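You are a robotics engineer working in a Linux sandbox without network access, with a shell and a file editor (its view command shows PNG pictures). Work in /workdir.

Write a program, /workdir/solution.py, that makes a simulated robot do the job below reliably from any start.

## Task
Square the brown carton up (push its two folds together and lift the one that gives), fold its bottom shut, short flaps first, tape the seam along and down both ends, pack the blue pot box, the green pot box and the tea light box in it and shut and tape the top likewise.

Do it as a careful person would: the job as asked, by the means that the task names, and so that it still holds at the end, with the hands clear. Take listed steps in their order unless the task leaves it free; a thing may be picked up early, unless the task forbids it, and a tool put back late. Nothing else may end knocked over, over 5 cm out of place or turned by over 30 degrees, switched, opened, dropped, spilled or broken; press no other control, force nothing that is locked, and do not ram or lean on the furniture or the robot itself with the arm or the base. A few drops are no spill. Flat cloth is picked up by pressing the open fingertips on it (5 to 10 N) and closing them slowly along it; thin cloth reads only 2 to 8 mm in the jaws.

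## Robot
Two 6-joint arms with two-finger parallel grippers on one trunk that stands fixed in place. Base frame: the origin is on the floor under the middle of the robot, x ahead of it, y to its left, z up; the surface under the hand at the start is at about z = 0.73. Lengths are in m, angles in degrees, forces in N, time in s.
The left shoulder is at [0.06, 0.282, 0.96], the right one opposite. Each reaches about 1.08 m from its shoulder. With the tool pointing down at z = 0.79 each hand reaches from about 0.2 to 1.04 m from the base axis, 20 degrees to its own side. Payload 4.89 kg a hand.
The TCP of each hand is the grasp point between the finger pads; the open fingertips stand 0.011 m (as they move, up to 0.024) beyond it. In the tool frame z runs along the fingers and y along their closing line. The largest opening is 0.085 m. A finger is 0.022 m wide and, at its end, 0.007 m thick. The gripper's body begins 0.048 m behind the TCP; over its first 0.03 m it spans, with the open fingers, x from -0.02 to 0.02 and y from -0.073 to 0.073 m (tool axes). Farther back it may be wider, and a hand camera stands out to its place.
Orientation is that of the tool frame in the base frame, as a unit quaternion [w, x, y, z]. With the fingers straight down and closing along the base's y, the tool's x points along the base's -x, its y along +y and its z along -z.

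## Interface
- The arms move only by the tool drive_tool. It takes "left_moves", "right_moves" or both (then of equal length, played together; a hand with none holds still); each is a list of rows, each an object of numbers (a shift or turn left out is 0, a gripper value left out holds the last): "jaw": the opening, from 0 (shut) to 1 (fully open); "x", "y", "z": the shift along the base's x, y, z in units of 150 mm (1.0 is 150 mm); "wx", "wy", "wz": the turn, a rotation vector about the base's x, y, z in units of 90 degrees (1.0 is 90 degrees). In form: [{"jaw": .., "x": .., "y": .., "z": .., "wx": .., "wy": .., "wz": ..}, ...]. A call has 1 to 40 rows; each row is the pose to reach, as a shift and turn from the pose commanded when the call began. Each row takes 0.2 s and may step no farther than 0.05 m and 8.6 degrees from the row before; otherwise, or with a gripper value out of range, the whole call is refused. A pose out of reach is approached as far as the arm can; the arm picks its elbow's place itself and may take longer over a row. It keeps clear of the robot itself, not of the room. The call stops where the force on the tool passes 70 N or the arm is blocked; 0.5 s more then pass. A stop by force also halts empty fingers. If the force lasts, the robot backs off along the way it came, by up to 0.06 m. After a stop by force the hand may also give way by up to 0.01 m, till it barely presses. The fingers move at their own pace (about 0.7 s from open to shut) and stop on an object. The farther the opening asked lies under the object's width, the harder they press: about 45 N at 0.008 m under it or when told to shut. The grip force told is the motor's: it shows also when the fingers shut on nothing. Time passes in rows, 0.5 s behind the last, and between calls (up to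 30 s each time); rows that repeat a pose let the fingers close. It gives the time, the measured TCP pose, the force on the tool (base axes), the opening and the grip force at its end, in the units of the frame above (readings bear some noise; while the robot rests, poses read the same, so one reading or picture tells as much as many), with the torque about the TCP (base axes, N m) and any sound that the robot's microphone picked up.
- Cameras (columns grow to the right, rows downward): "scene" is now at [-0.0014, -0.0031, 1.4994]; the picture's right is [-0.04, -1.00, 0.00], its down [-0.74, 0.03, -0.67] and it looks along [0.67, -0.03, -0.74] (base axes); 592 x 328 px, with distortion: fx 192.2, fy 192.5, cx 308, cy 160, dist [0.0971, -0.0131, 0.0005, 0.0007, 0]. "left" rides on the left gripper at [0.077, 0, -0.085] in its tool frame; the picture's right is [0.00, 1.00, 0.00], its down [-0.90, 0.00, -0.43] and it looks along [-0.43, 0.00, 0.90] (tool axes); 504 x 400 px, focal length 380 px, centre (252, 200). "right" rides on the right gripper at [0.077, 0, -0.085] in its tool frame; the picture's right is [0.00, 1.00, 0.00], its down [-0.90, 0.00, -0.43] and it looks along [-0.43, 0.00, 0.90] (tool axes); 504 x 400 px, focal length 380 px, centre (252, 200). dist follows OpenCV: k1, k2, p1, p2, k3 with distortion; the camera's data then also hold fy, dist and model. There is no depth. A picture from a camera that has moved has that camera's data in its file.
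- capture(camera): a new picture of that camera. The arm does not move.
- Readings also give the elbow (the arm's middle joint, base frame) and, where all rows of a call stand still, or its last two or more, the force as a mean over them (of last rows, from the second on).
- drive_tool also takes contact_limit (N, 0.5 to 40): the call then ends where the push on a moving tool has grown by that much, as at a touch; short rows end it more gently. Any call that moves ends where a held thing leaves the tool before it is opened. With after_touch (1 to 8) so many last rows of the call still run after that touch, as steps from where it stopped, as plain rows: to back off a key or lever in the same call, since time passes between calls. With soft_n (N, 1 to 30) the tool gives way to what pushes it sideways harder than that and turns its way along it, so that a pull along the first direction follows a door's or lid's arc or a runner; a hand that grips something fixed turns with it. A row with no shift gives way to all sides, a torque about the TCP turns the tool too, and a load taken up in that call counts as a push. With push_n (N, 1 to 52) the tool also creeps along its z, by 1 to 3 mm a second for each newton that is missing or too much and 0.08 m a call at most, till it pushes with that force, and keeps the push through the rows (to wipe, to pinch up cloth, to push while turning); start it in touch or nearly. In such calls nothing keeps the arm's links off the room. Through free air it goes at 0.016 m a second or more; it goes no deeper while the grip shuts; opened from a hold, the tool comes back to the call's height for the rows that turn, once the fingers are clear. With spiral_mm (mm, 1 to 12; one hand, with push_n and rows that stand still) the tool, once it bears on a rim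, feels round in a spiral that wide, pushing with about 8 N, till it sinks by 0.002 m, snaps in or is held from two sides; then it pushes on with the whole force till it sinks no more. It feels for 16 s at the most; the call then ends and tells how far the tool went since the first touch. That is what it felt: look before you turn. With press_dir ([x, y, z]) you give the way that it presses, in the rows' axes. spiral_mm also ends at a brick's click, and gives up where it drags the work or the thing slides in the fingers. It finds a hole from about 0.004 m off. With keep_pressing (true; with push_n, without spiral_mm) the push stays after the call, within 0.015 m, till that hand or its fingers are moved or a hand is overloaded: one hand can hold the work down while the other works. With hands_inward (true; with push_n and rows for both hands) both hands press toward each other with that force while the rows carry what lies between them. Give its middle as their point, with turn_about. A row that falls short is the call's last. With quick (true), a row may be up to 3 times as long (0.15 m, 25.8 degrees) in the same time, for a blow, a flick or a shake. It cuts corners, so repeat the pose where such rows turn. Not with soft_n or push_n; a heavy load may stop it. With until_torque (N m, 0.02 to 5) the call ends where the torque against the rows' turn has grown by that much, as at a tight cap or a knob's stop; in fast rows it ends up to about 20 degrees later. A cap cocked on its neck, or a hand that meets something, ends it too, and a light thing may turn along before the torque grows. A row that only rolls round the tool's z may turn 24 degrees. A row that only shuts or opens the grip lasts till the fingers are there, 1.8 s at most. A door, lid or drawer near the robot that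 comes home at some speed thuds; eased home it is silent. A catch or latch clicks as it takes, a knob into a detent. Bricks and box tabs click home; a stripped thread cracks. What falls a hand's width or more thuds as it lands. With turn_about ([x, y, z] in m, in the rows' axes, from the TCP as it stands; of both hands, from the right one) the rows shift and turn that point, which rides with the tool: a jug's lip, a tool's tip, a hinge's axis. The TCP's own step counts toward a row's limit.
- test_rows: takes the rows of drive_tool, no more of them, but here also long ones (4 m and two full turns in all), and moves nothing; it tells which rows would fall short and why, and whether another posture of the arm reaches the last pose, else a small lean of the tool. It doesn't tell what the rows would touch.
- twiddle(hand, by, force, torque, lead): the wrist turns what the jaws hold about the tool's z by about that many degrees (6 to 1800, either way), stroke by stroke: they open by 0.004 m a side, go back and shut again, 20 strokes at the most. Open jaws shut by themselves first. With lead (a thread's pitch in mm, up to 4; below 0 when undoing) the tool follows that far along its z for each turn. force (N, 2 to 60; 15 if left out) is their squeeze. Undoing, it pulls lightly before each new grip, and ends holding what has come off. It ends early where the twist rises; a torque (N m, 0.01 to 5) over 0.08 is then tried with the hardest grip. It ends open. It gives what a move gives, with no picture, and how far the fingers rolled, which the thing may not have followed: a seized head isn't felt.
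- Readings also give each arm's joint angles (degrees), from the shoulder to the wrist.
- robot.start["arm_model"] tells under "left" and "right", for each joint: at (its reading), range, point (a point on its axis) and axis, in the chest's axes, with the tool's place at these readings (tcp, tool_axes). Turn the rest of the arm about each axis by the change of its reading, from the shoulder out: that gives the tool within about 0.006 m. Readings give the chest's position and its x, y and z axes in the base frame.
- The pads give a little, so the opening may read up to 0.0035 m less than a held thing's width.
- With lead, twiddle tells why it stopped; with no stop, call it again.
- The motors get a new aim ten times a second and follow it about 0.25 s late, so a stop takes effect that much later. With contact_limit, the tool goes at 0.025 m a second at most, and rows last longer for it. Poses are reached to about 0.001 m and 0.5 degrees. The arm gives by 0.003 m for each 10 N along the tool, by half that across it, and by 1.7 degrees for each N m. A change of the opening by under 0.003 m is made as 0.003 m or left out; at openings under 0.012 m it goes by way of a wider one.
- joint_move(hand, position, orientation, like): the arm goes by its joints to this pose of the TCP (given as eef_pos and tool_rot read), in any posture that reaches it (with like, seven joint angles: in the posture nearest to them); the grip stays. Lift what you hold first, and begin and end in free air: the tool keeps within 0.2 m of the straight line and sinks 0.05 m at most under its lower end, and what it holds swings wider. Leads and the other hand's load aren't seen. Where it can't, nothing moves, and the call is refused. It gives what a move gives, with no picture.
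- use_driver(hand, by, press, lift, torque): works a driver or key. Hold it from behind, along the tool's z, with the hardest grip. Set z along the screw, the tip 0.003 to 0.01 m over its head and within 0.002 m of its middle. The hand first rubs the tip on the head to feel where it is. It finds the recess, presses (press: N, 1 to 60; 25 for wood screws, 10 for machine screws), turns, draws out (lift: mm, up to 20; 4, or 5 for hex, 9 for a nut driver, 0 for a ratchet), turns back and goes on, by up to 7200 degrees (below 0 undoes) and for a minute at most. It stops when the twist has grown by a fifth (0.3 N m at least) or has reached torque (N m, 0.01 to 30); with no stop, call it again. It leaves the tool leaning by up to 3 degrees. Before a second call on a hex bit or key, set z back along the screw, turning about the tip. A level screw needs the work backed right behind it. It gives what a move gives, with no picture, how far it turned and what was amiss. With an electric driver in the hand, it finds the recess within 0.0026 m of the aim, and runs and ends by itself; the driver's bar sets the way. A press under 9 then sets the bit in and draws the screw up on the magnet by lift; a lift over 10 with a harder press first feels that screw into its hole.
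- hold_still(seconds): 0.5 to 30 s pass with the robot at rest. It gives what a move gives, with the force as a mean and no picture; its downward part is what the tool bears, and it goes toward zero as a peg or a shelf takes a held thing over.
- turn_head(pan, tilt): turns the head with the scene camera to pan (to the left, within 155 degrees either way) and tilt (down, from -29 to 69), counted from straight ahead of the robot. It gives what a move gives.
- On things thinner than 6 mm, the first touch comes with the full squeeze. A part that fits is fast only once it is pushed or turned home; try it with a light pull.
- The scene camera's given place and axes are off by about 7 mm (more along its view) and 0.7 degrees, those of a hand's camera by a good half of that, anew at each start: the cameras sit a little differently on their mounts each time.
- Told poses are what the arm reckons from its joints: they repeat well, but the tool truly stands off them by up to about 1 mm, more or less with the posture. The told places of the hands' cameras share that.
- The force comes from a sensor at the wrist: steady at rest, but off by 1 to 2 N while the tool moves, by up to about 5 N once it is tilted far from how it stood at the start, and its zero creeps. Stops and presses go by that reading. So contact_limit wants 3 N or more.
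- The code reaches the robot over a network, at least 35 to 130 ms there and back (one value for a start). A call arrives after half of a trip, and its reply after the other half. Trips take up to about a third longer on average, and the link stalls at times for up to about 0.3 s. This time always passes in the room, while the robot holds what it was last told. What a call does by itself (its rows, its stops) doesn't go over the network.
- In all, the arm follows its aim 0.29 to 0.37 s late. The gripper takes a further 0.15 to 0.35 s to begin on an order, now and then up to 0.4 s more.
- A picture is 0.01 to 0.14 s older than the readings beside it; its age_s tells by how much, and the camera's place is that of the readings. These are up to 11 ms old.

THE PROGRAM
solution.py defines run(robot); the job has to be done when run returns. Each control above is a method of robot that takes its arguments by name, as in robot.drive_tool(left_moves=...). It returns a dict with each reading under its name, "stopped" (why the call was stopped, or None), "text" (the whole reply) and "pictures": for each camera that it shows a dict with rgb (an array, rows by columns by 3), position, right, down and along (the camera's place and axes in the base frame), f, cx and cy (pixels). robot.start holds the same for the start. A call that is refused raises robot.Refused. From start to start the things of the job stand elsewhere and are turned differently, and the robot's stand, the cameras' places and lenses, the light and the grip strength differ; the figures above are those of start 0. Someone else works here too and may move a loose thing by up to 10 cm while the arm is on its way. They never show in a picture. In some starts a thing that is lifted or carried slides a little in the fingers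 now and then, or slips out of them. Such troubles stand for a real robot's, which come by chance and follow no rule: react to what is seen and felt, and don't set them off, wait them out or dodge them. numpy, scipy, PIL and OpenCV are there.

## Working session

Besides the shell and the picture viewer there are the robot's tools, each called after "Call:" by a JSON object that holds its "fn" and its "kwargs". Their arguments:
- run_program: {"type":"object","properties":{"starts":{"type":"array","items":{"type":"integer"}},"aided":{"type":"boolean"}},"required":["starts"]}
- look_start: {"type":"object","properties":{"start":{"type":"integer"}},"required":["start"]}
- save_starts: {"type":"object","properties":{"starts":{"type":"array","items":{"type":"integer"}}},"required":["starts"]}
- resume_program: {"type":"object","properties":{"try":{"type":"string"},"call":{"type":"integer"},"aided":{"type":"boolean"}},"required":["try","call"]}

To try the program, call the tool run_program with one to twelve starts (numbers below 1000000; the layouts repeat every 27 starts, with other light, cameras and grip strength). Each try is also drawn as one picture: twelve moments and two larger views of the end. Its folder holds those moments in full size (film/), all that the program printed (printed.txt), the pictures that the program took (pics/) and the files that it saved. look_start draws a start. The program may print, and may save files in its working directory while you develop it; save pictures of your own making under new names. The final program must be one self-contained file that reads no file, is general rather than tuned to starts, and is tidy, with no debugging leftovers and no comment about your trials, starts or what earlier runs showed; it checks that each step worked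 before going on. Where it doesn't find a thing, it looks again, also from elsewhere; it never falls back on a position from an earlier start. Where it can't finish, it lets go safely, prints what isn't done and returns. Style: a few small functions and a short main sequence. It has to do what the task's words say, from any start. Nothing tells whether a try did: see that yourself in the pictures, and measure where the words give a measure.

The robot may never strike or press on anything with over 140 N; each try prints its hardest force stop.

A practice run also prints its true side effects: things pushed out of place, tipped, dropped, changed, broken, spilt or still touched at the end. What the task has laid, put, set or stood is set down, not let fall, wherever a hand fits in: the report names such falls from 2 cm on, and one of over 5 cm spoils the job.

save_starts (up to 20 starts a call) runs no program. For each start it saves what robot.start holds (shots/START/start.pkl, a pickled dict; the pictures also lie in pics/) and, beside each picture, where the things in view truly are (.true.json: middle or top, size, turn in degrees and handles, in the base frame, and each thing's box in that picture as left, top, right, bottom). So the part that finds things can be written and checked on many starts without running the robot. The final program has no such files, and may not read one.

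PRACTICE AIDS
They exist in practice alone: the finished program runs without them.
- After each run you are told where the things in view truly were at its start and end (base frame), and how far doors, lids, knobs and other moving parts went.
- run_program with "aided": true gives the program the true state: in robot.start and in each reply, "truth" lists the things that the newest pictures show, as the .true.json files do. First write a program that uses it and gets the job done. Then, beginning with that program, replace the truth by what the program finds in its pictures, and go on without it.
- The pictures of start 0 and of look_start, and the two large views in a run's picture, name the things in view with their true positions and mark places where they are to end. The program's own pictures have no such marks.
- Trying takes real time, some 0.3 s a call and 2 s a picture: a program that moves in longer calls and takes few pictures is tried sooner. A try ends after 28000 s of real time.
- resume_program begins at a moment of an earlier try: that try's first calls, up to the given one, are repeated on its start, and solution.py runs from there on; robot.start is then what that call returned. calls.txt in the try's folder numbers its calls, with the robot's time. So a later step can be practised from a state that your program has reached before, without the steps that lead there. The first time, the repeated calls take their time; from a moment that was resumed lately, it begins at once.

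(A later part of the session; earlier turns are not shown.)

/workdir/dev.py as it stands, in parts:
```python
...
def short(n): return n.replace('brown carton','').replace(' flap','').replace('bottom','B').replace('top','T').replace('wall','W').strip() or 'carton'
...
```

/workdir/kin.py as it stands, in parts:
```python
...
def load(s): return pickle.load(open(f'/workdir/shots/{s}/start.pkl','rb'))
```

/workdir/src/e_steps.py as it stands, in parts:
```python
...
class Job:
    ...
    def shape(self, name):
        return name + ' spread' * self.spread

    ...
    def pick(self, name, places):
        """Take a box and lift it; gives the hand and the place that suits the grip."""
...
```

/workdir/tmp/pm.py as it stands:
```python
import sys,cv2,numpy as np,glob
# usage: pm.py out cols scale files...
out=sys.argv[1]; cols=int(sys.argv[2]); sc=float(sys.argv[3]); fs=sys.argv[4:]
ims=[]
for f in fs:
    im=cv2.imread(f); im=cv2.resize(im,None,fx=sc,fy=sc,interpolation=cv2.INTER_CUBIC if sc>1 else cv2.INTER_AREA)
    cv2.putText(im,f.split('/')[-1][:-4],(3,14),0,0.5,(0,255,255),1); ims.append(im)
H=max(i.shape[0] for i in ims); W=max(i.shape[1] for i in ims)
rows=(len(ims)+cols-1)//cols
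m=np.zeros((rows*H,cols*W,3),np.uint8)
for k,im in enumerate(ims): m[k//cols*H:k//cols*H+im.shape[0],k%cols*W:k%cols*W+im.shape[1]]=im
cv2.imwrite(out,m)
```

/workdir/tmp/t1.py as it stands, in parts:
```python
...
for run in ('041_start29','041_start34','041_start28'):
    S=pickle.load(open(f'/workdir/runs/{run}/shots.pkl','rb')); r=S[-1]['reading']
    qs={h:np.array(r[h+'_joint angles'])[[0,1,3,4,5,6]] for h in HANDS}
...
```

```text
truly, at the start (base frame, m): blue pot box middle [0.616, -0.172, 0.763], turned -37.0 degrees; brown carton inside top [0.628, 0.167, 0.815], turned -55.0 degrees; green pot box middle [0.485, -0.296, 0.763], turned 164.0 degrees; tea light box middle [0.44, -0.141, 0.76], turned -78.0 degrees; brown carton left top flap middle [0.715, 0.264, 0.75], turned to 0.0 degrees (shut 90.0, open 0.0); brown carton left wall middle [0.648, 0.217, 0.75], turned to 2.0 degrees (shut 90.0, open 0.0); brown carton front top flap middle [0.736, 0.242, 0.744], turned to 0.0 degrees (shut 90.0, open 0.0); brown carton left bottom flap middle [0.58, 0.17, 0.75], turned to 0.0 degrees (shut 90.0, open 0.0); brown carton front bottom flap middle [0.594, 0.143, 0.744], turned to 0.0 degrees (shut 90.0, open 0.0); carton leaflet middle [0.851, -0.187, 0.863], turned -140.0 degrees; brown carton back top flap middle [0.815, 0.127, 0.753], turned to 0.0 degrees (shut 90.0, open 0.0); red tape gun middle [0.88, 0.291, 0.771], turned -50.0 degrees; brown carton back wall middle [0.745, 0.078, 0.753], turned to 178.0 degrees (shut 90.0, open 0.0); packing board middle [0.667, 0.074, 0.736], turned -135.0 degrees; brown carton back bottom flap middle [0.674, 0.028, 0.753], turned to 0.0 degrees (shut 90.0, open 0.0); brown carton right bottom flap middle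 [0.694, 0.006, 0.746], turned to -0.0 degrees (shut 90.0, open 0.0)
truly, at the end (base frame, m): brown carton middle [0.557, -0.032, 0.794], turned -149.0 degrees; brown carton back wall middle [0.48, 0.09, 0.794], turned to 91.3 degrees (shut 90.0, open 0.0); brown carton back top flap middle [0.499, 0.059, 0.844], turned to 91.1 degrees (shut 90.0, open 0.0)
truly, parts that move: brown carton left top flap turns from 90 (shut) to 0 (open) degrees: 0 at the start, 0 to 172 on the way, 102.8 at the end; brown carton left wall turns from 90 (shut) to 0 (open) degrees: 2 at the start, 2 to 135 on the way, 88.7 at the end; brown carton front top flap turns from 90 (shut) to 0 (open) degrees: 0 at the start, -99 to 91 on the way, 90.9 at the end; brown carton left bottom flap turns from 90 (shut) to 0 (open) degrees: 0 at the start, 0 to 172 on the way, 98.6 at the end; brown carton front bottom flap turns from 90 (shut) to 0 (open) degrees: 0 at the start, 0 to 91.2 on the way, 90.3 at the end; brown carton back top flap turns from 90 (shut) to 0 (open) degrees: 0 at the start, -98.6 to 91.2 on the way, 91.1 at the end; brown carton back wall turns from 90 (shut) to 0 (open) degrees: 178 at the start, 45 to 178 on the way, 91.3 at the end; brown carton back bottom flap turns from 90 (shut) to 0 (open) degrees: 0 at the start, 0 to 90.8 on the way, 90.2 at the end

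340 t682 run_tape>feel x3 L p[0.744 0.167 0.984] F[ 3.8  1.7 -2.3] w0.0220 g43  heard: rip
341 t683 run_tape>feel x3 L p[0.743 0.167 0.984] F[ 4.9  2.1 -2.1] w0.0220 g43  
342 t685 run_tape>roll x6 L p[0.744 0.168 0.947] F[ 3.2  1.4 -1.5] w0.0220 g43  heard: rip
343 t687 run_tape>roll x3 L p[0.735 0.162 0.958] F[ 2.8  1.2 -3.2] w0.0220 g43  
344 t688 run_tape>roll x3 L p[0.725 0.155 0.966] F[ 2.8  1.1 -2.8] w0.0220 g43  
345 t689 run_tape>roll x3 L p[0.715 0.15  0.975] F[ 3.7  1.2 -1.9] w0.0220 g43  heard: snap
346 t693 run_tape>roll x13 L p[0.756 0.175 1.022] F[-0.1 -0.8 -3.2] w0.0220 g42  
347 t695 run_tape>let_go_of_seam x8 R p[ 0.533 -0.09   0.94 ] F[0.4 0.  3. ] w0.0848 g0  
348 t700 return_gun>travel x20 L p[0.822 0.331 0.853] F[-0.2 -1.  -2.5] w0.0220 g43  
349 t702 return_gun>feel x7 L p[0.821 0.331 0.789] F[-0.1 -1.1 -2.5] w0.0220 g43  
350 t704 return_gun>feel x3 L p[0.822 0.332 0.781] F[ 0.  -1.2 -2.8] w0.0220 g43  
351 t705 return_gun>feel x3 L p[0.822 0.331 0.779] F[-0.5 -1.4 -2.3] w0.0220 g43  
352 t706 return_gun>feel x3 L p[0.822 0.331 0.776] F[-0.5 -1.1 -2.7] w0.0220 g43  
353 t708 return_gun>feel x3 L p[0.822 0.331 0.774] F[-0.3 -1.6 -2.7] w0.0220 g43  
354 t709 return_gun>feel x3 L p[0.822 0.331 0.773] F[-0.3 -1.2 -2.7] w0.0220 g43  
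355 t710 return_gun>feel x3 L p[0.822 0.331 0.773] F[-0.6 -1.6  4.1] w0.0220 g43  
356 t714 return_gun x5 L p[0.822 0.331 0.772] F[-0.4 -1.2  1.1] w0.0516 g0  
357 t716 return_gun x6 L p[0.782 0.381 0.835] F[-0.2 -1.5  1.1] w0.0516 g0  
358 t717 locate>travel x3 R p[ 0.553 -0.071  1.034] F[ 0.6 -0.3  2.3] w0.0848 g0  
359 locate>find right  bbf=90.2 btf=91.1 bw=91.3 fbf=90.3 ftf=90.9 lbf=98.6 ltf=102.8 lw=88.7 rtf=106.0 rw=88.7
  find taped carton off [2.2 -0.7 0.0 mm 0.4 deg]
360 t720 inspect_ends>travel x8 L p[0.628 0.177 0.908] F[-0.3 -0.8  1. ] w0.0852 g0  
361 inspect_ends left  bbf=90.2 btf=91.1 bw=91.3 fbf=90.3 ftf=90.9 lbf=98.6 ltf=102.8 lw=88.7 rtf=106.0 rw=88.7
362 t724 inspect_ends>rest>travel x20 L p[0.45  0.45  1.049] F[ 0.2 -0.7 -0.1] w0.0852 g0  
363 t728 inspect_ends>travel x14 R p[ 0.32  -0.039  0.976] F[0.6 0.1 0.1] w0.0848 g0  
364 inspect_ends right  bbf=90.2 btf=91.1 bw=91.3 fbf=90.3 ftf=90.9 lbf=98.6 ltf=102.8 lw=88.7 rtf=106.0 rw=88.7
365 t732 inspect_ends>rest>travel x14 R p[ 0.45  -0.45   1.051] F[-0.5  0.8  0.2] w0.0848 g0  
366 t733 rest>travel x1 L p[0.45 0.45 1.05] F[-0.6 -0.2 -0.4] w0.0852 g0 R p[ 0.451 -0.45   1.05 ] F[-0.4  0.9  0.2] w0.0848 g0  
367  scene  btf=91.1 bw=91.3

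start 80: the program ran to its end; ended at 186 s after 100 calls; force stops 0; side effects: carton back bottom is still touched; carton front bottom is still touched; picture: runs/044_start80/film.png
truly, at the start (base frame, m): blue pot box middle [0.563, -0.302, 0.763], turned 72.0 degrees; brown carton inside top [0.729, 0.124, 0.815], turned -146.0 degrees; green pot box middle [0.484, -0.05, 0.763], turned -107.0 degrees; tea light box middle [0.419, -0.199, 0.76], turned -81.0 degrees; brown carton front bottom flap middle [0.705, 0.158, 0.744], turned to 0.0 degrees (shut 90.0, open 0.0); brown carton left bottom flap middle [0.732, 0.172, 0.75], turned to 0.0 degrees (shut 90.0, open 0.0); brown carton back bottom flap middle [0.589, 0.079, 0.753], turned to 0.0 degrees (shut 90.0, open 0.0); brown carton right bottom flap middle [0.567, 0.059, 0.746], turned to -0.0 degrees (shut 90.0, open 0.0); brown carton left wall middle [0.779, 0.104, 0.75], turned to 2.0 degrees (shut 90.0, open 0.0); brown carton back wall middle [0.638, 0.008, 0.753], turned to 178.0 degrees (shut 90.0, open 0.0); packing board middle [0.708, 0.033, 0.736], turned -135.0 degrees; brown carton right wall middle [0.613, -0.009, 0.746], turned to 2.0 degrees (shut 90.0, open 0.0); brown carton right top flap middle [0.66, -0.077, 0.746], turned to -0.0 degrees (shut 90.0, open 0.0); brown carton left top flap middle [0.825, 0.036, 0.75], turned to 0.0 degrees (shut 90.0, open 0.0); brown carton front top flap middle [0.802, 0.016, 0.744], turned to 0.0 degrees (shut 90.0, open 0.0); brown carton back top flap middle [0.687, -0.063, 0.753], turned to 0.0 degrees (shut 90.0, open 0.0)
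truly, at the end (base frame, m): brown carton middle [0.509, 0.041, 0.863], turned -134.0 degrees; blue pot box middle [0.563, -0.302, 0.763], turned 72.0 degrees; brown carton inside top [0.56, -0.009, 0.908], turned -134.0 degrees; green pot box middle [0.656, -0.21, 0.763], turned 45.0 degrees; tea light box middle [0.419, -0.199, 0.76], turned -81.0 degrees; brown carton left bottom flap middle [0.604, 0.037, 0.905], turned to 98.6 degrees (shut 90.0, open 0.0); brown carton front bottom flap middle [0.535, 0.016, 0.915], turned to 89.0 degrees (shut 90.0, open 0.0); brown carton back bottom flap middle [0.582, -0.039, 0.915], turned to 89.3 degrees (shut 90.0, open 0.0); brown carton left wall middle [0.63, 0.061, 0.863], turned to 87.2 degrees (shut 90.0, open 0.0); brown carton right bottom flap middle [0.512, -0.06, 0.902], turned to 102.7 degrees (shut 90.0, open 0.0); red tape gun middle [0.921, 0.25, 0.771], turned -50.0 degrees; brown carton right wall middle [0.487, -0.084, 0.863], turned to 87.2 degrees (shut 90.0, open 0.0); brown carton front top flap middle [0.509, 0.041, 0.777], turned to -0.0 degrees (shut 90.0, open 0.0); brown carton right top flap middle [0.487, -0.084, 0.781], turned to -0.0 degrees (shut 90.0, open 0.0); packing board middle [0.708, 0.033, 0.736], turned -135.0 degrees; carton leaflet middle [0.871, -0.259, 0.863], turned -141.0 degrees
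truly, parts that move: brown carton front bottom flap turns from 90 (shut) to 0 (open) degrees: 0 at the start, 0 to 90.6 on the way, 89 at the end; brown carton left bottom flap turns from 90 (shut) to 0 (open) degrees: 0 at the start, 0 to 172 on the way, 98.6 at the end; brown carton back bottom flap turns from 90 (shut) to 0 (open) degrees: 0 at the start, 0 to 90.7 on the way, 89.3 at the end; brown carton right bottom flap turns from 90 (shut) to 0 (open) degrees: -0 at the start, -0 to 172 on the way, 102.7 at the end; brown carton left wall turns from 90 (shut) to 0 (open) degrees: 2 at the start, 2 to 135 on the way, 87.2 at the end; brown carton back wall turns from 90 (shut) to 0 (open) degrees: 178 at the start, 45 to 178 on the way, 92.8 at the end; brown carton right wall turns from 90 (shut) to 0 (open) degrees: 2 at the start, 2 to 135 on the way, 87.2 at the end; brown carton right top flap turns from 90 (shut) to 0 (open) degrees: -0 at the start, -0 to -0 on the way, -0 at the end
853 g1  
 85 t159 fold_long_flaps>feel x3 R p[0.587 0.028 0.931] F[ 0.6 -0.9  6.8] w0.0856 g2  
 86 t160 fold_long_flaps>feel x3 R p[0.587 0.028 0.93 ] F[-0.7 -1.  13.3] w0.0856 g2  
 87 t162 fold_long_flaps x5 L p[0.47  0.035 0.99 ] F[-0.5 -0.8  0.7] w0.0000 g30  
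 88 t165 fold_long_flaps>locate>travel x10 L p[0.511 0.031 1.123] F[-1.1 -0.8 -0.6] w0.0853 g0  
 89 fold_long_flaps>locate>find left  bbf=90.7 btf=2.3 bw=92.8 fbf=90.6 ftf=-0.2 lbf=98.6 ltf=0.0 lw=87.2 rbf=102.7 rw=87.2
  find shut carton off [-0.5 -7.6 0.0 mm 0.6 deg]
 90 t169 take_gun>locate>travel x14 L p[0.843 0.218 0.937] F[-1.5 -0.6  0.3] w0.0853 g0  
 91 take_gun>locate>find left  bbf=90.7 btf=2.2 bw=92.8 fbf=90.6 lbf=98.6 ltf=0.0 lw=87.2
  find tape gun off [0.8 -0.6 0.0 mm -0.0 deg]
 92 t174 take_gun>approach>travel x20 L p[0.839 0.3   0.869] F[-0.5 -0.8  0. ] w0.0513 g0  
 93 t176 take_gun>approach>travel x11 L p[0.825 0.336 0.839] F[0.4 0.5 1.7] w0.0513 g0  
 94 take_gun>approach>find left  bbf=90.7 btf=2.2 bw=92.8 fbf=90.6 lbf=98.6 ltf=0.0 lw=87.2
  find tape gun off [0.0 0.0 0.0 mm -0.0 deg]
 95 t181 take_gun x6 L p[0.864 0.288 0.774] F[-0.6  0.1  1.1] w0.0513 g0  
 96 t183 take_gun>wait x6 L p[0.865 0.289 0.774] F[ 0.6 -0.3  1. ] w0.0219 g40  
 97 t186 take_gun x7 L p[0.865 0.288 0.863] F[-0.1 -0.4  0.4] w0.0000 g30 STOP stopped in row 7 (left hand): the held thing left the tool; the commanded pose is now the measured one 
Traceback (most recent call last):
  File "solution.py", line 1182, in run
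    plain_run(logged)
    ~~~~~~~~~^^^^^^^^
  File "solution.py", line 1036, in run
    step()
    ~~~~^^
  File "solution.py", line 995, in shut_and_tape
    self.take_gun()
    ~~~~~~~~~~~~~^^
  File "solution.py", line 1158, in step
    return plain(job, *args)
  File "solution.py", line 924, in take_gun
    arms.glide([{'left': shift(z=z) @ gun @ GUN_TAKEN} for z in (0.02, 0.09)], holding=True)
    ~~~~~~~~~~^^^^^^^^^^^^^^^^^^^^^^^^^^^^^^^^^^^^^^^^^^^^^^^^^^^^^^^^^^^^^^^^^^^^^^^^^^^^^^
  File "solution.py", line 198, in glide
    stop = self.slide(path, *args, **options)
  File "solution.py", line 193, in slide
    raise Slipped('it slipped out of the fingers')
<run_path>.Slipped: it slipped out of the fingers

 98  scene  bbf=89.4 btf=2.0 bw=92.8 fbf=89.0 ftf=-0.0 lbf=98.6 ltf=0.0 lw=87.2 rbf=102.7 rw=87.2
 99  left  bbf=89.3 btf=2.0 bw=92.8 fbf=89.0 ftf=-0.0 lbf=98.6 ltf=0.0 lw=87.2 rbf=102.7 rw=87.2
100  right  bbf=89.3 fbf=89.0 ftf=-0.0 lbf=98.6 lw=87.2 rbf=102.7 rtf=-0.0 rw=87.2
```

```bash
cd /workdir
for s in 54 62 71 76 79; do echo == $s; grep -h "true gun\|  find\|STOP\|reach\|snap" runs/044_start$s/printed.txt | grep -v "off \[-*0.0 -*0.0 0.0 mm -*0.0" | sed 's/p\[.*heard/heard/; s/ p\[.*STOP/ STOP/' | cut -c1-110 | tr '\n' '|' | sed 's/  */ /g; s/find //g; s/ 0.0 mm / /g; s/ deg//g'; echo; done; python3 tmp/pm.py tmp/m.png 5 0.75 $(for s in 54 62 71 76 79; do ls runs/044_start$s/pics/*[tf].png | tail -3; done | awk '{a[NR]=$0} END{for(k=1;k<=3;k++)for(i=0;i<5;i++)print a[i*3+k]}')
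```

```text
== 54
 flat carton off [3.1 0.1 -0.0]| open carton off [-0.8 1.7 1.0]| half-shut carton off [0.9 0.5 -0.6]| dev folded off [-0.2 -5.5 1.0]| dev hover off [-0.6 -6.5 0.8]| shut carton off [-0.6 -5.8 1.2]| true gun grip: lean 45.5 along -2.3 up -1.4 res [-0.2 -0.8 0.1 0.2 0.3 -0.2 -0.5 -0.7]| true gun grip: lean 44.5 along -1.8 up -1.6 res [-0.1 -0.6 0.9 -0.2 -0.3 -0.4 -0.4 -0.8]|192 t360 run_tape>roll x3 L heard: snap| taped carton off [1.6 -0.2 -0.0]| open carton off [0.2 0.5 -1.0]| blue pot box off [0.1 0.2 0.0]| green pot box off [-0.5 -0.4 0.0]| tea light box off [-0.0 -0.1 -0.0]| open carton spread off [-0.2 0.2 -0.2]| open carton spread off [-0.2 0.2 -0.2]| half-shut carton spread off [0.2 -0.2 0.2]| dev folded off [-0.7 0.0 0.4]| dev hover off [-1.1 -0.3 0.6]| shut carton off [-0.9 -0.9 0.4]| tape gun off [-0.6 -0.8 -1.0]| true gun grip: lean 44.8 along -1.5 up -2.1 res [-0.8 -1.2 -0.5 0.1 -0.2 -0. -0.2 -1.1]| true gun grip: lean 43.9 along -1.7 up -1.7 res [-0.7 -1.1 0.7 -0.2 -0.4 0.4 -0.3 -0.8]|394 t758 run_tape>roll x3 L heard: snap| taped carton off [1.7 -1.8 0.2]|
== 62
 open carton off [-0.6 0.8 8.3]| open carton off [0.0 0.0 -7.5]| half-shut carton off [0.2 0.5 0.2]| dev folded off [-0.4 -6.9 0.2]| dev hover off [-0.2 -7.1 -0.0]| shut carton off [0.1 -6.4 0.4]| true gun grip: lean 46.0 along -1.8 up -1.2 res [-0.6 -0.9 0.1 0.1 -0.1 -0.4 -0.2 -0.6]| true gun grip: lean 46.0 along -1.4 up -1.7 res [-0.2 -0.3 0.3 0.1 -0.5 0. 0.2 -0.8]|128 t239 run_tape>roll x3 L heard: snap| taped carton off [0.8 -0.9 0.0]| open carton off [0.4 -0.0 0.4]| open carton off [0.0 -0.0 -0.8]| tea light box off [-0.3 -1.4 -1.0]| open carton spread off [-0.3 0.4 0.2]| open carton spread off [-0.3 0.4 0.2]| half-shut carton spread off [-0.2 -0.5 0.2]| dev folded off [-0.7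 -0.7 -0.0]| dev hover off [-0.7 -0.7 -0.0]| shut carton off [-0.6 -0.9 0.2]| tape gun off [0.1 -1.4 0.0]| true gun grip: lean 46.0 along -1.2 up -0.3 res [-0.9 -1.1 -0.1 -0.1 -0.1 -0.5 -0.1 -0.1]| true gun grip: lean 45.5 along -0.7 up -0.3 res [-0.1 -0.4 0.3 -0.3 -0.3 0.1 -0.2 -0.1]|326 t644 run_tape>roll x3 L heard: snap| taped carton off [1.9 -1.0 0.2]|
== 71
 open carton off [-1.3 1.7 0.2]| half-shut carton off [-0.5 0.2 0.6]| dev folded off [0.3 -6.2 0.4]| dev hover off [0.1 -7.1 0.8]| shut carton off [0.1 -6.4 0.4]| true gun grip: lean 44.2 along -1.2 up -1.4 res [ 0.2 -0. 0.4 0.7 0.3 -0.1 -0.1 -0.7]| true gun grip: lean 44.0 along -0.8 up -0.9 res [-0.4 -0.4 0.4 -0.3 -0.5 0.3 0. -0.4]|142 t278 run_tape>roll x3 L heard: snap| taped carton off [0.7 -1.4 0.4]|189 t367 turn_over>tip x3 L STOP stopped in row 3 (right hand): the held thing left the tool; the commanded po| open carton off [0.4 -0.4 -0.6]| tea light box off [0.6 -1.1 -0.0]| open carton spread off [-0.1 3.2 0.0]| open carton spread off [-0.1 3.2 0.0]| half-shut carton spread off [-0.2 -0.2 -0.2]| dev folded off [-0.5 -0.2 0.2]| dev hover off [-0.7 -0.7 -0.0]| shut carton off [-0.5 -0.9 0.2]| tape gun off [-0.6 -0.8 0.0]| true gun grip: lean 44.7 along -0.8 up -1.5 res [ 0.3 -0. 0.4 0.6 0.3 -0.1 -0.1 -0.8]| true gun grip: lean 44.3 along -0.4 up -1.0 res [-0.4 -0.5 0.3 0.2 -0. 0. -0. -0.5]|344 t694 run_tape>roll x3 L heard: snap| taped carton off [2.3 -1.6 0.2]|
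== 76
 open carton off [-1.8 0.7 0.6]| half-shut carton off [0.5 0.2 0.0]| dev folded off [0.6 6.9 0.6]| dev hover off [1.1 6.4 0.4]| shut carton off [1.3 6.6 0.6]| true gun grip: lean 43.2 along 1.4 up -0.4 res [-0.2 0. 0.2 0.2 -0.1 -0.2 0.3 -0.2]| true gun grip: lean 43.7 along 1.0 up -0.6 res [-0.2 -0.4 0.4 -0.1 -0.1 -0.1 -0.2 -0.3]|140 t279 run_tape>roll x3 L heard: snap| taped carton off [1.3 -0.8 -0.0]|185 t366 turn_over>tip x3 L STOP stopped in row 3 (right hand): the held thing left the tool; the commanded po| open carton off [0.2 0.2 -0.4]| tea light box off [-1.2 -0.1 -0.0]| open carton spread off [0.1 -7.6 -0.2]| open carton spread off [0.1 -7.6 -0.2]| half-shut carton spread off [0.2 -0.2 0.2]| dev folded off [-0.6 1.2 0.0]| dev hover off [-0.4 1.4 -0.2]| shut carton off [-0.2 1.2 0.0]| tape gun off [0.8 -0.6 -0.0]| true gun grip: lean 43.2 along 0.7 up 0.7 res [-0.7 -0.4 0. -0.1 -0.2 -0.4 0.3 0.3]| true gun grip: lean 42.8 along 0.7 up 0.7 res [-0.3 -0.3 0.2 0.1 0.3 -0.1 -0.1 0.3]|338 t688 run_tape>roll x3 L heard: snap, rip|341 t699 return_gun>travel x19 L heard: snap| taped carton off [2.0 -0.8 0.2]|
== 79
 open carton off [-0.7 0.4 1.1]| half-shut carton off [-0.3 -0.4 0.2]| dev folded off [0.4 -3.7 0.6]| dev hover off [0.2 -5.1 0.4]| shut carton off [0.4 -4.8 0.6]| true gun grip: lean 43.2 along -0.2 up -0.2 res [-0.5 -0.2 0.1 -0.2 -0.3 -0.4 0.2 -0.1]| true gun grip: lean 43.0 along 0.2 up 0.1 res [-0.6 -0.4 0.5 -0.5 -0.3 0.3 -0. 0.1]|143 t282 run_tape>roll x3 L heard: snap| taped carton off [1.1 -0.6 0.1]| open carton off [-0.2 0.7 -0.4]| tea light box off [-0.7 -0.4 -1.0]| open carton spread off [0.6 -0.9 0.2]| open carton spread off [0.6 -0.9 0.2]| dev folded off [-0.9 0.5 -0.0]| dev hover off [-0.4 0.3 0.1]| tape gun off [0.1 -1.4 -1.0]| true gun grip: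 lean 45.4 along -2.9 up -0.8 res [-0.8 -0.7 0. 0.1 0. -0.4 -0.2 -0.4]| true gun grip: lean 45.1 along -2.1 up -0.7 res [-0.2 -0.2 0.6 -0.3 -0.3 -0.3 -0.1 -0.4]|345 t689 run_tape>roll x3 L heard: snap| taped carton off [2.2 -0.7 0.4]|
```

View /workdir/tmp/m.png

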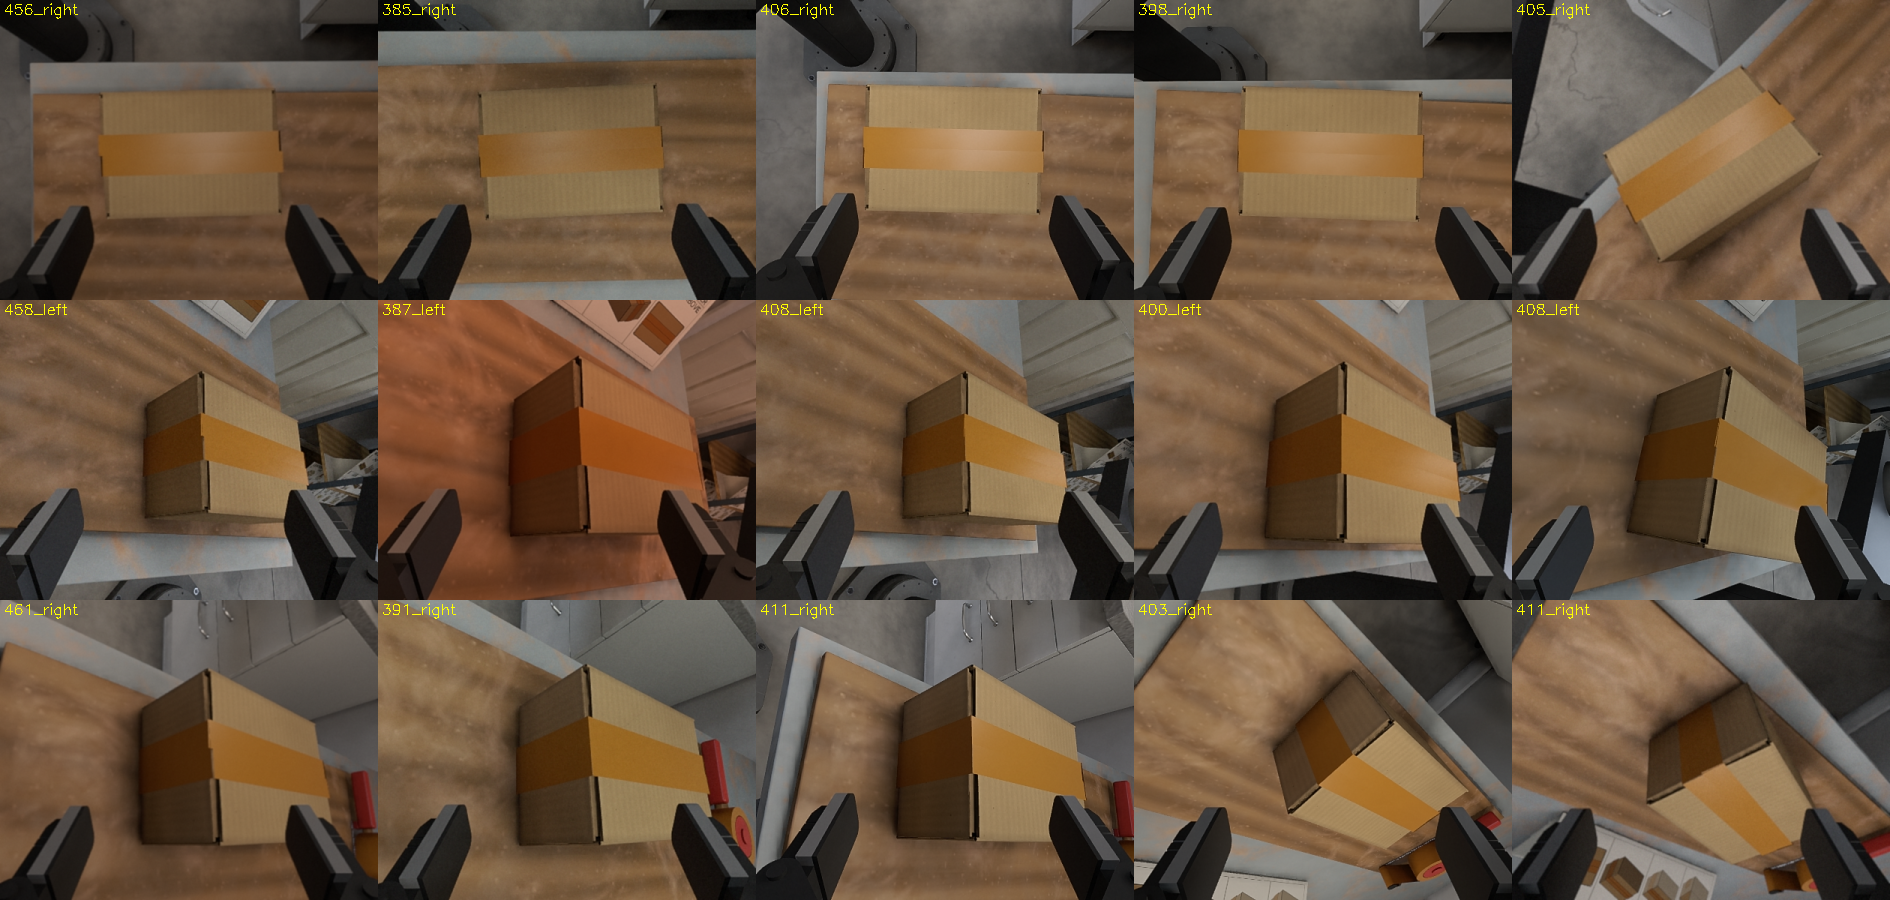

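```bash
cd /workdir && cat > tmp/data.py <<'E'
import pickle,glob,collections,os
def shots(pats=('04[014]_*','03[4679]_*')):
    out=[]
    for p in pats:
        for d in sorted(glob.glob('/workdir/runs/'+p)):
            if os.path.exists(d+'/shots.pkl'):
                for s in pickle.load(open(d+'/shots.pkl','rb')): s['run']=d.split('/')[-1].replace('start',''); out.append(s)
    return out
def montage(ims,cols,scale=1,out='/workdir/tmp/m.png',labels=None):
    import cv2,numpy as np
    ims=[cv2.resize(np.ascontiguousarray(i[...,::-1] if i.ndim==3 else np.dstack([i]*3)),None,fx=scale,fy=scale,interpolation=cv2.INTER_AREA) for i in ims]
    H=max(i.shape[0] for i in ims); W=max(i.shape[1] for i in ims); m=np.zeros(((len(ims)+cols-1)//cols*H,cols*W,3),np.uint8)
    for k,im in enumerate(ims):
        if labels: cv2.putText(im,str(labels[k]),(3,13),0,0.42,(0,255,255),1)
        m[k//cols*H:k//cols*H+im.shape[0],k%cols*W:k%cols*W+im.shape[1]]=im
    cv2.imwrite(out,m)
E
python3 - <<'E'
import sys; sys.path.insert(0,'/workdir/tmp')
from data import *
S=shots(('044_*',)); print(collections.Counter((s.get('shape'),s['tag'].split('>')[-2] if '>' in s['tag'] else s['tag']) for s in S))
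V=[s for s in S if s['tag'].startswith('survey') and s['camera']!='scene']
montage([s['pic']['rgb'] for s in V],5,0.75,labels=[s['run']+s['camera'] for s in V]); print(V[0]['pic'].keys())
E
```

```text
Counter({(None, 'survey'): 30, ('open carton', 'approach'): 26, ('dev hover', 'fold_long_flaps'): 24, ('tape gun', 'run_tape'): 20, (None, ''): 20, ('flat carton', 'approach'): 14, ('half-shut carton', 'approach'): 14, ('open carton', 'locate'): 13, ('dev folded', 'fold_long_flaps'): 12, ('shut carton', 'locate'): 12, ('tape gun', 'locate'): 12, ('tape gun', 'approach'): 12, ('flat carton', 'locate'): 11, ('taped carton', 'locate'): 10, ('taped carton', 'approach'): 10, ('open carton spread', 'approach'): 10, ('half-shut carton spread', 'approach'): 10, (None, 'inspect_ends'): 10, ('tea light box', 'approach'): 9, ('tea light box', 'place'): 9, ('green pot box', 'approach'): 8, ('green pot box', 'place'): 8, ('blue pot box', 'approach'): 7, ('blue pot box', 'place'): 6, ('open carton spread', 'locate'): 5})
dict_keys(['position', 'right', 'down', 'along', 'f', 'cx', 'cy', 'age_s', 'rgb'])
```

View /workdir/tmp/m.png

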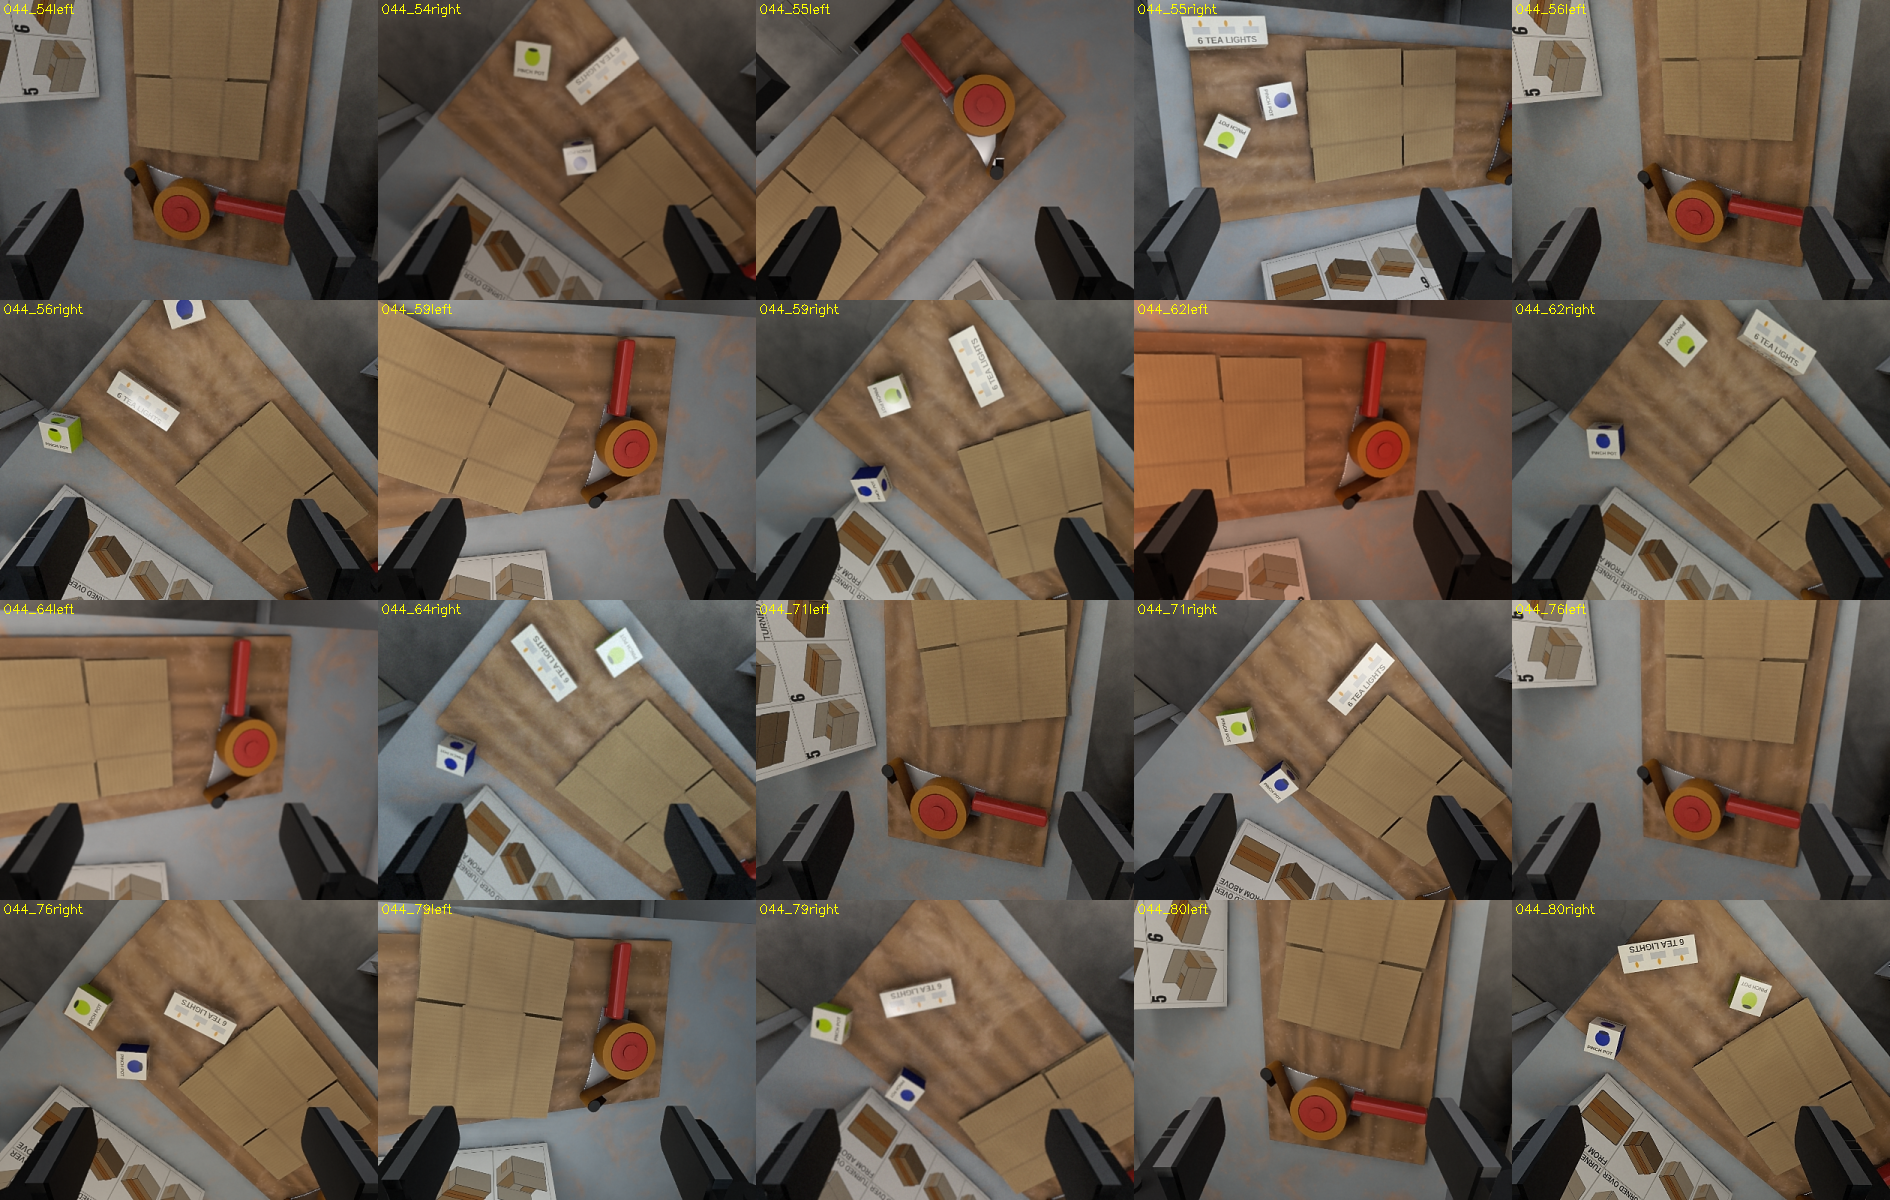

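```bash
cd /workdir && python3 - <<'E'
import sys; sys.path.insert(0,'/workdir/tmp')
from data import *
S=shots(('044_*62',))
V=[s for s in S if s.get('shape') and s['camera']!='scene']
V=[s for s in V if not (s['shape'].startswith('dev') and s['n']>150) and not(s['shape']=='tape gun' and s['n']>200)]
print(len(V)); montage([s['pic']['rgb'] for s in V],7,0.54,labels=['%d %s %s'%(s['n'],s['shape'],s['tag'].split('>')[-2][:3]) for s in V])
E
```

```text
38
```

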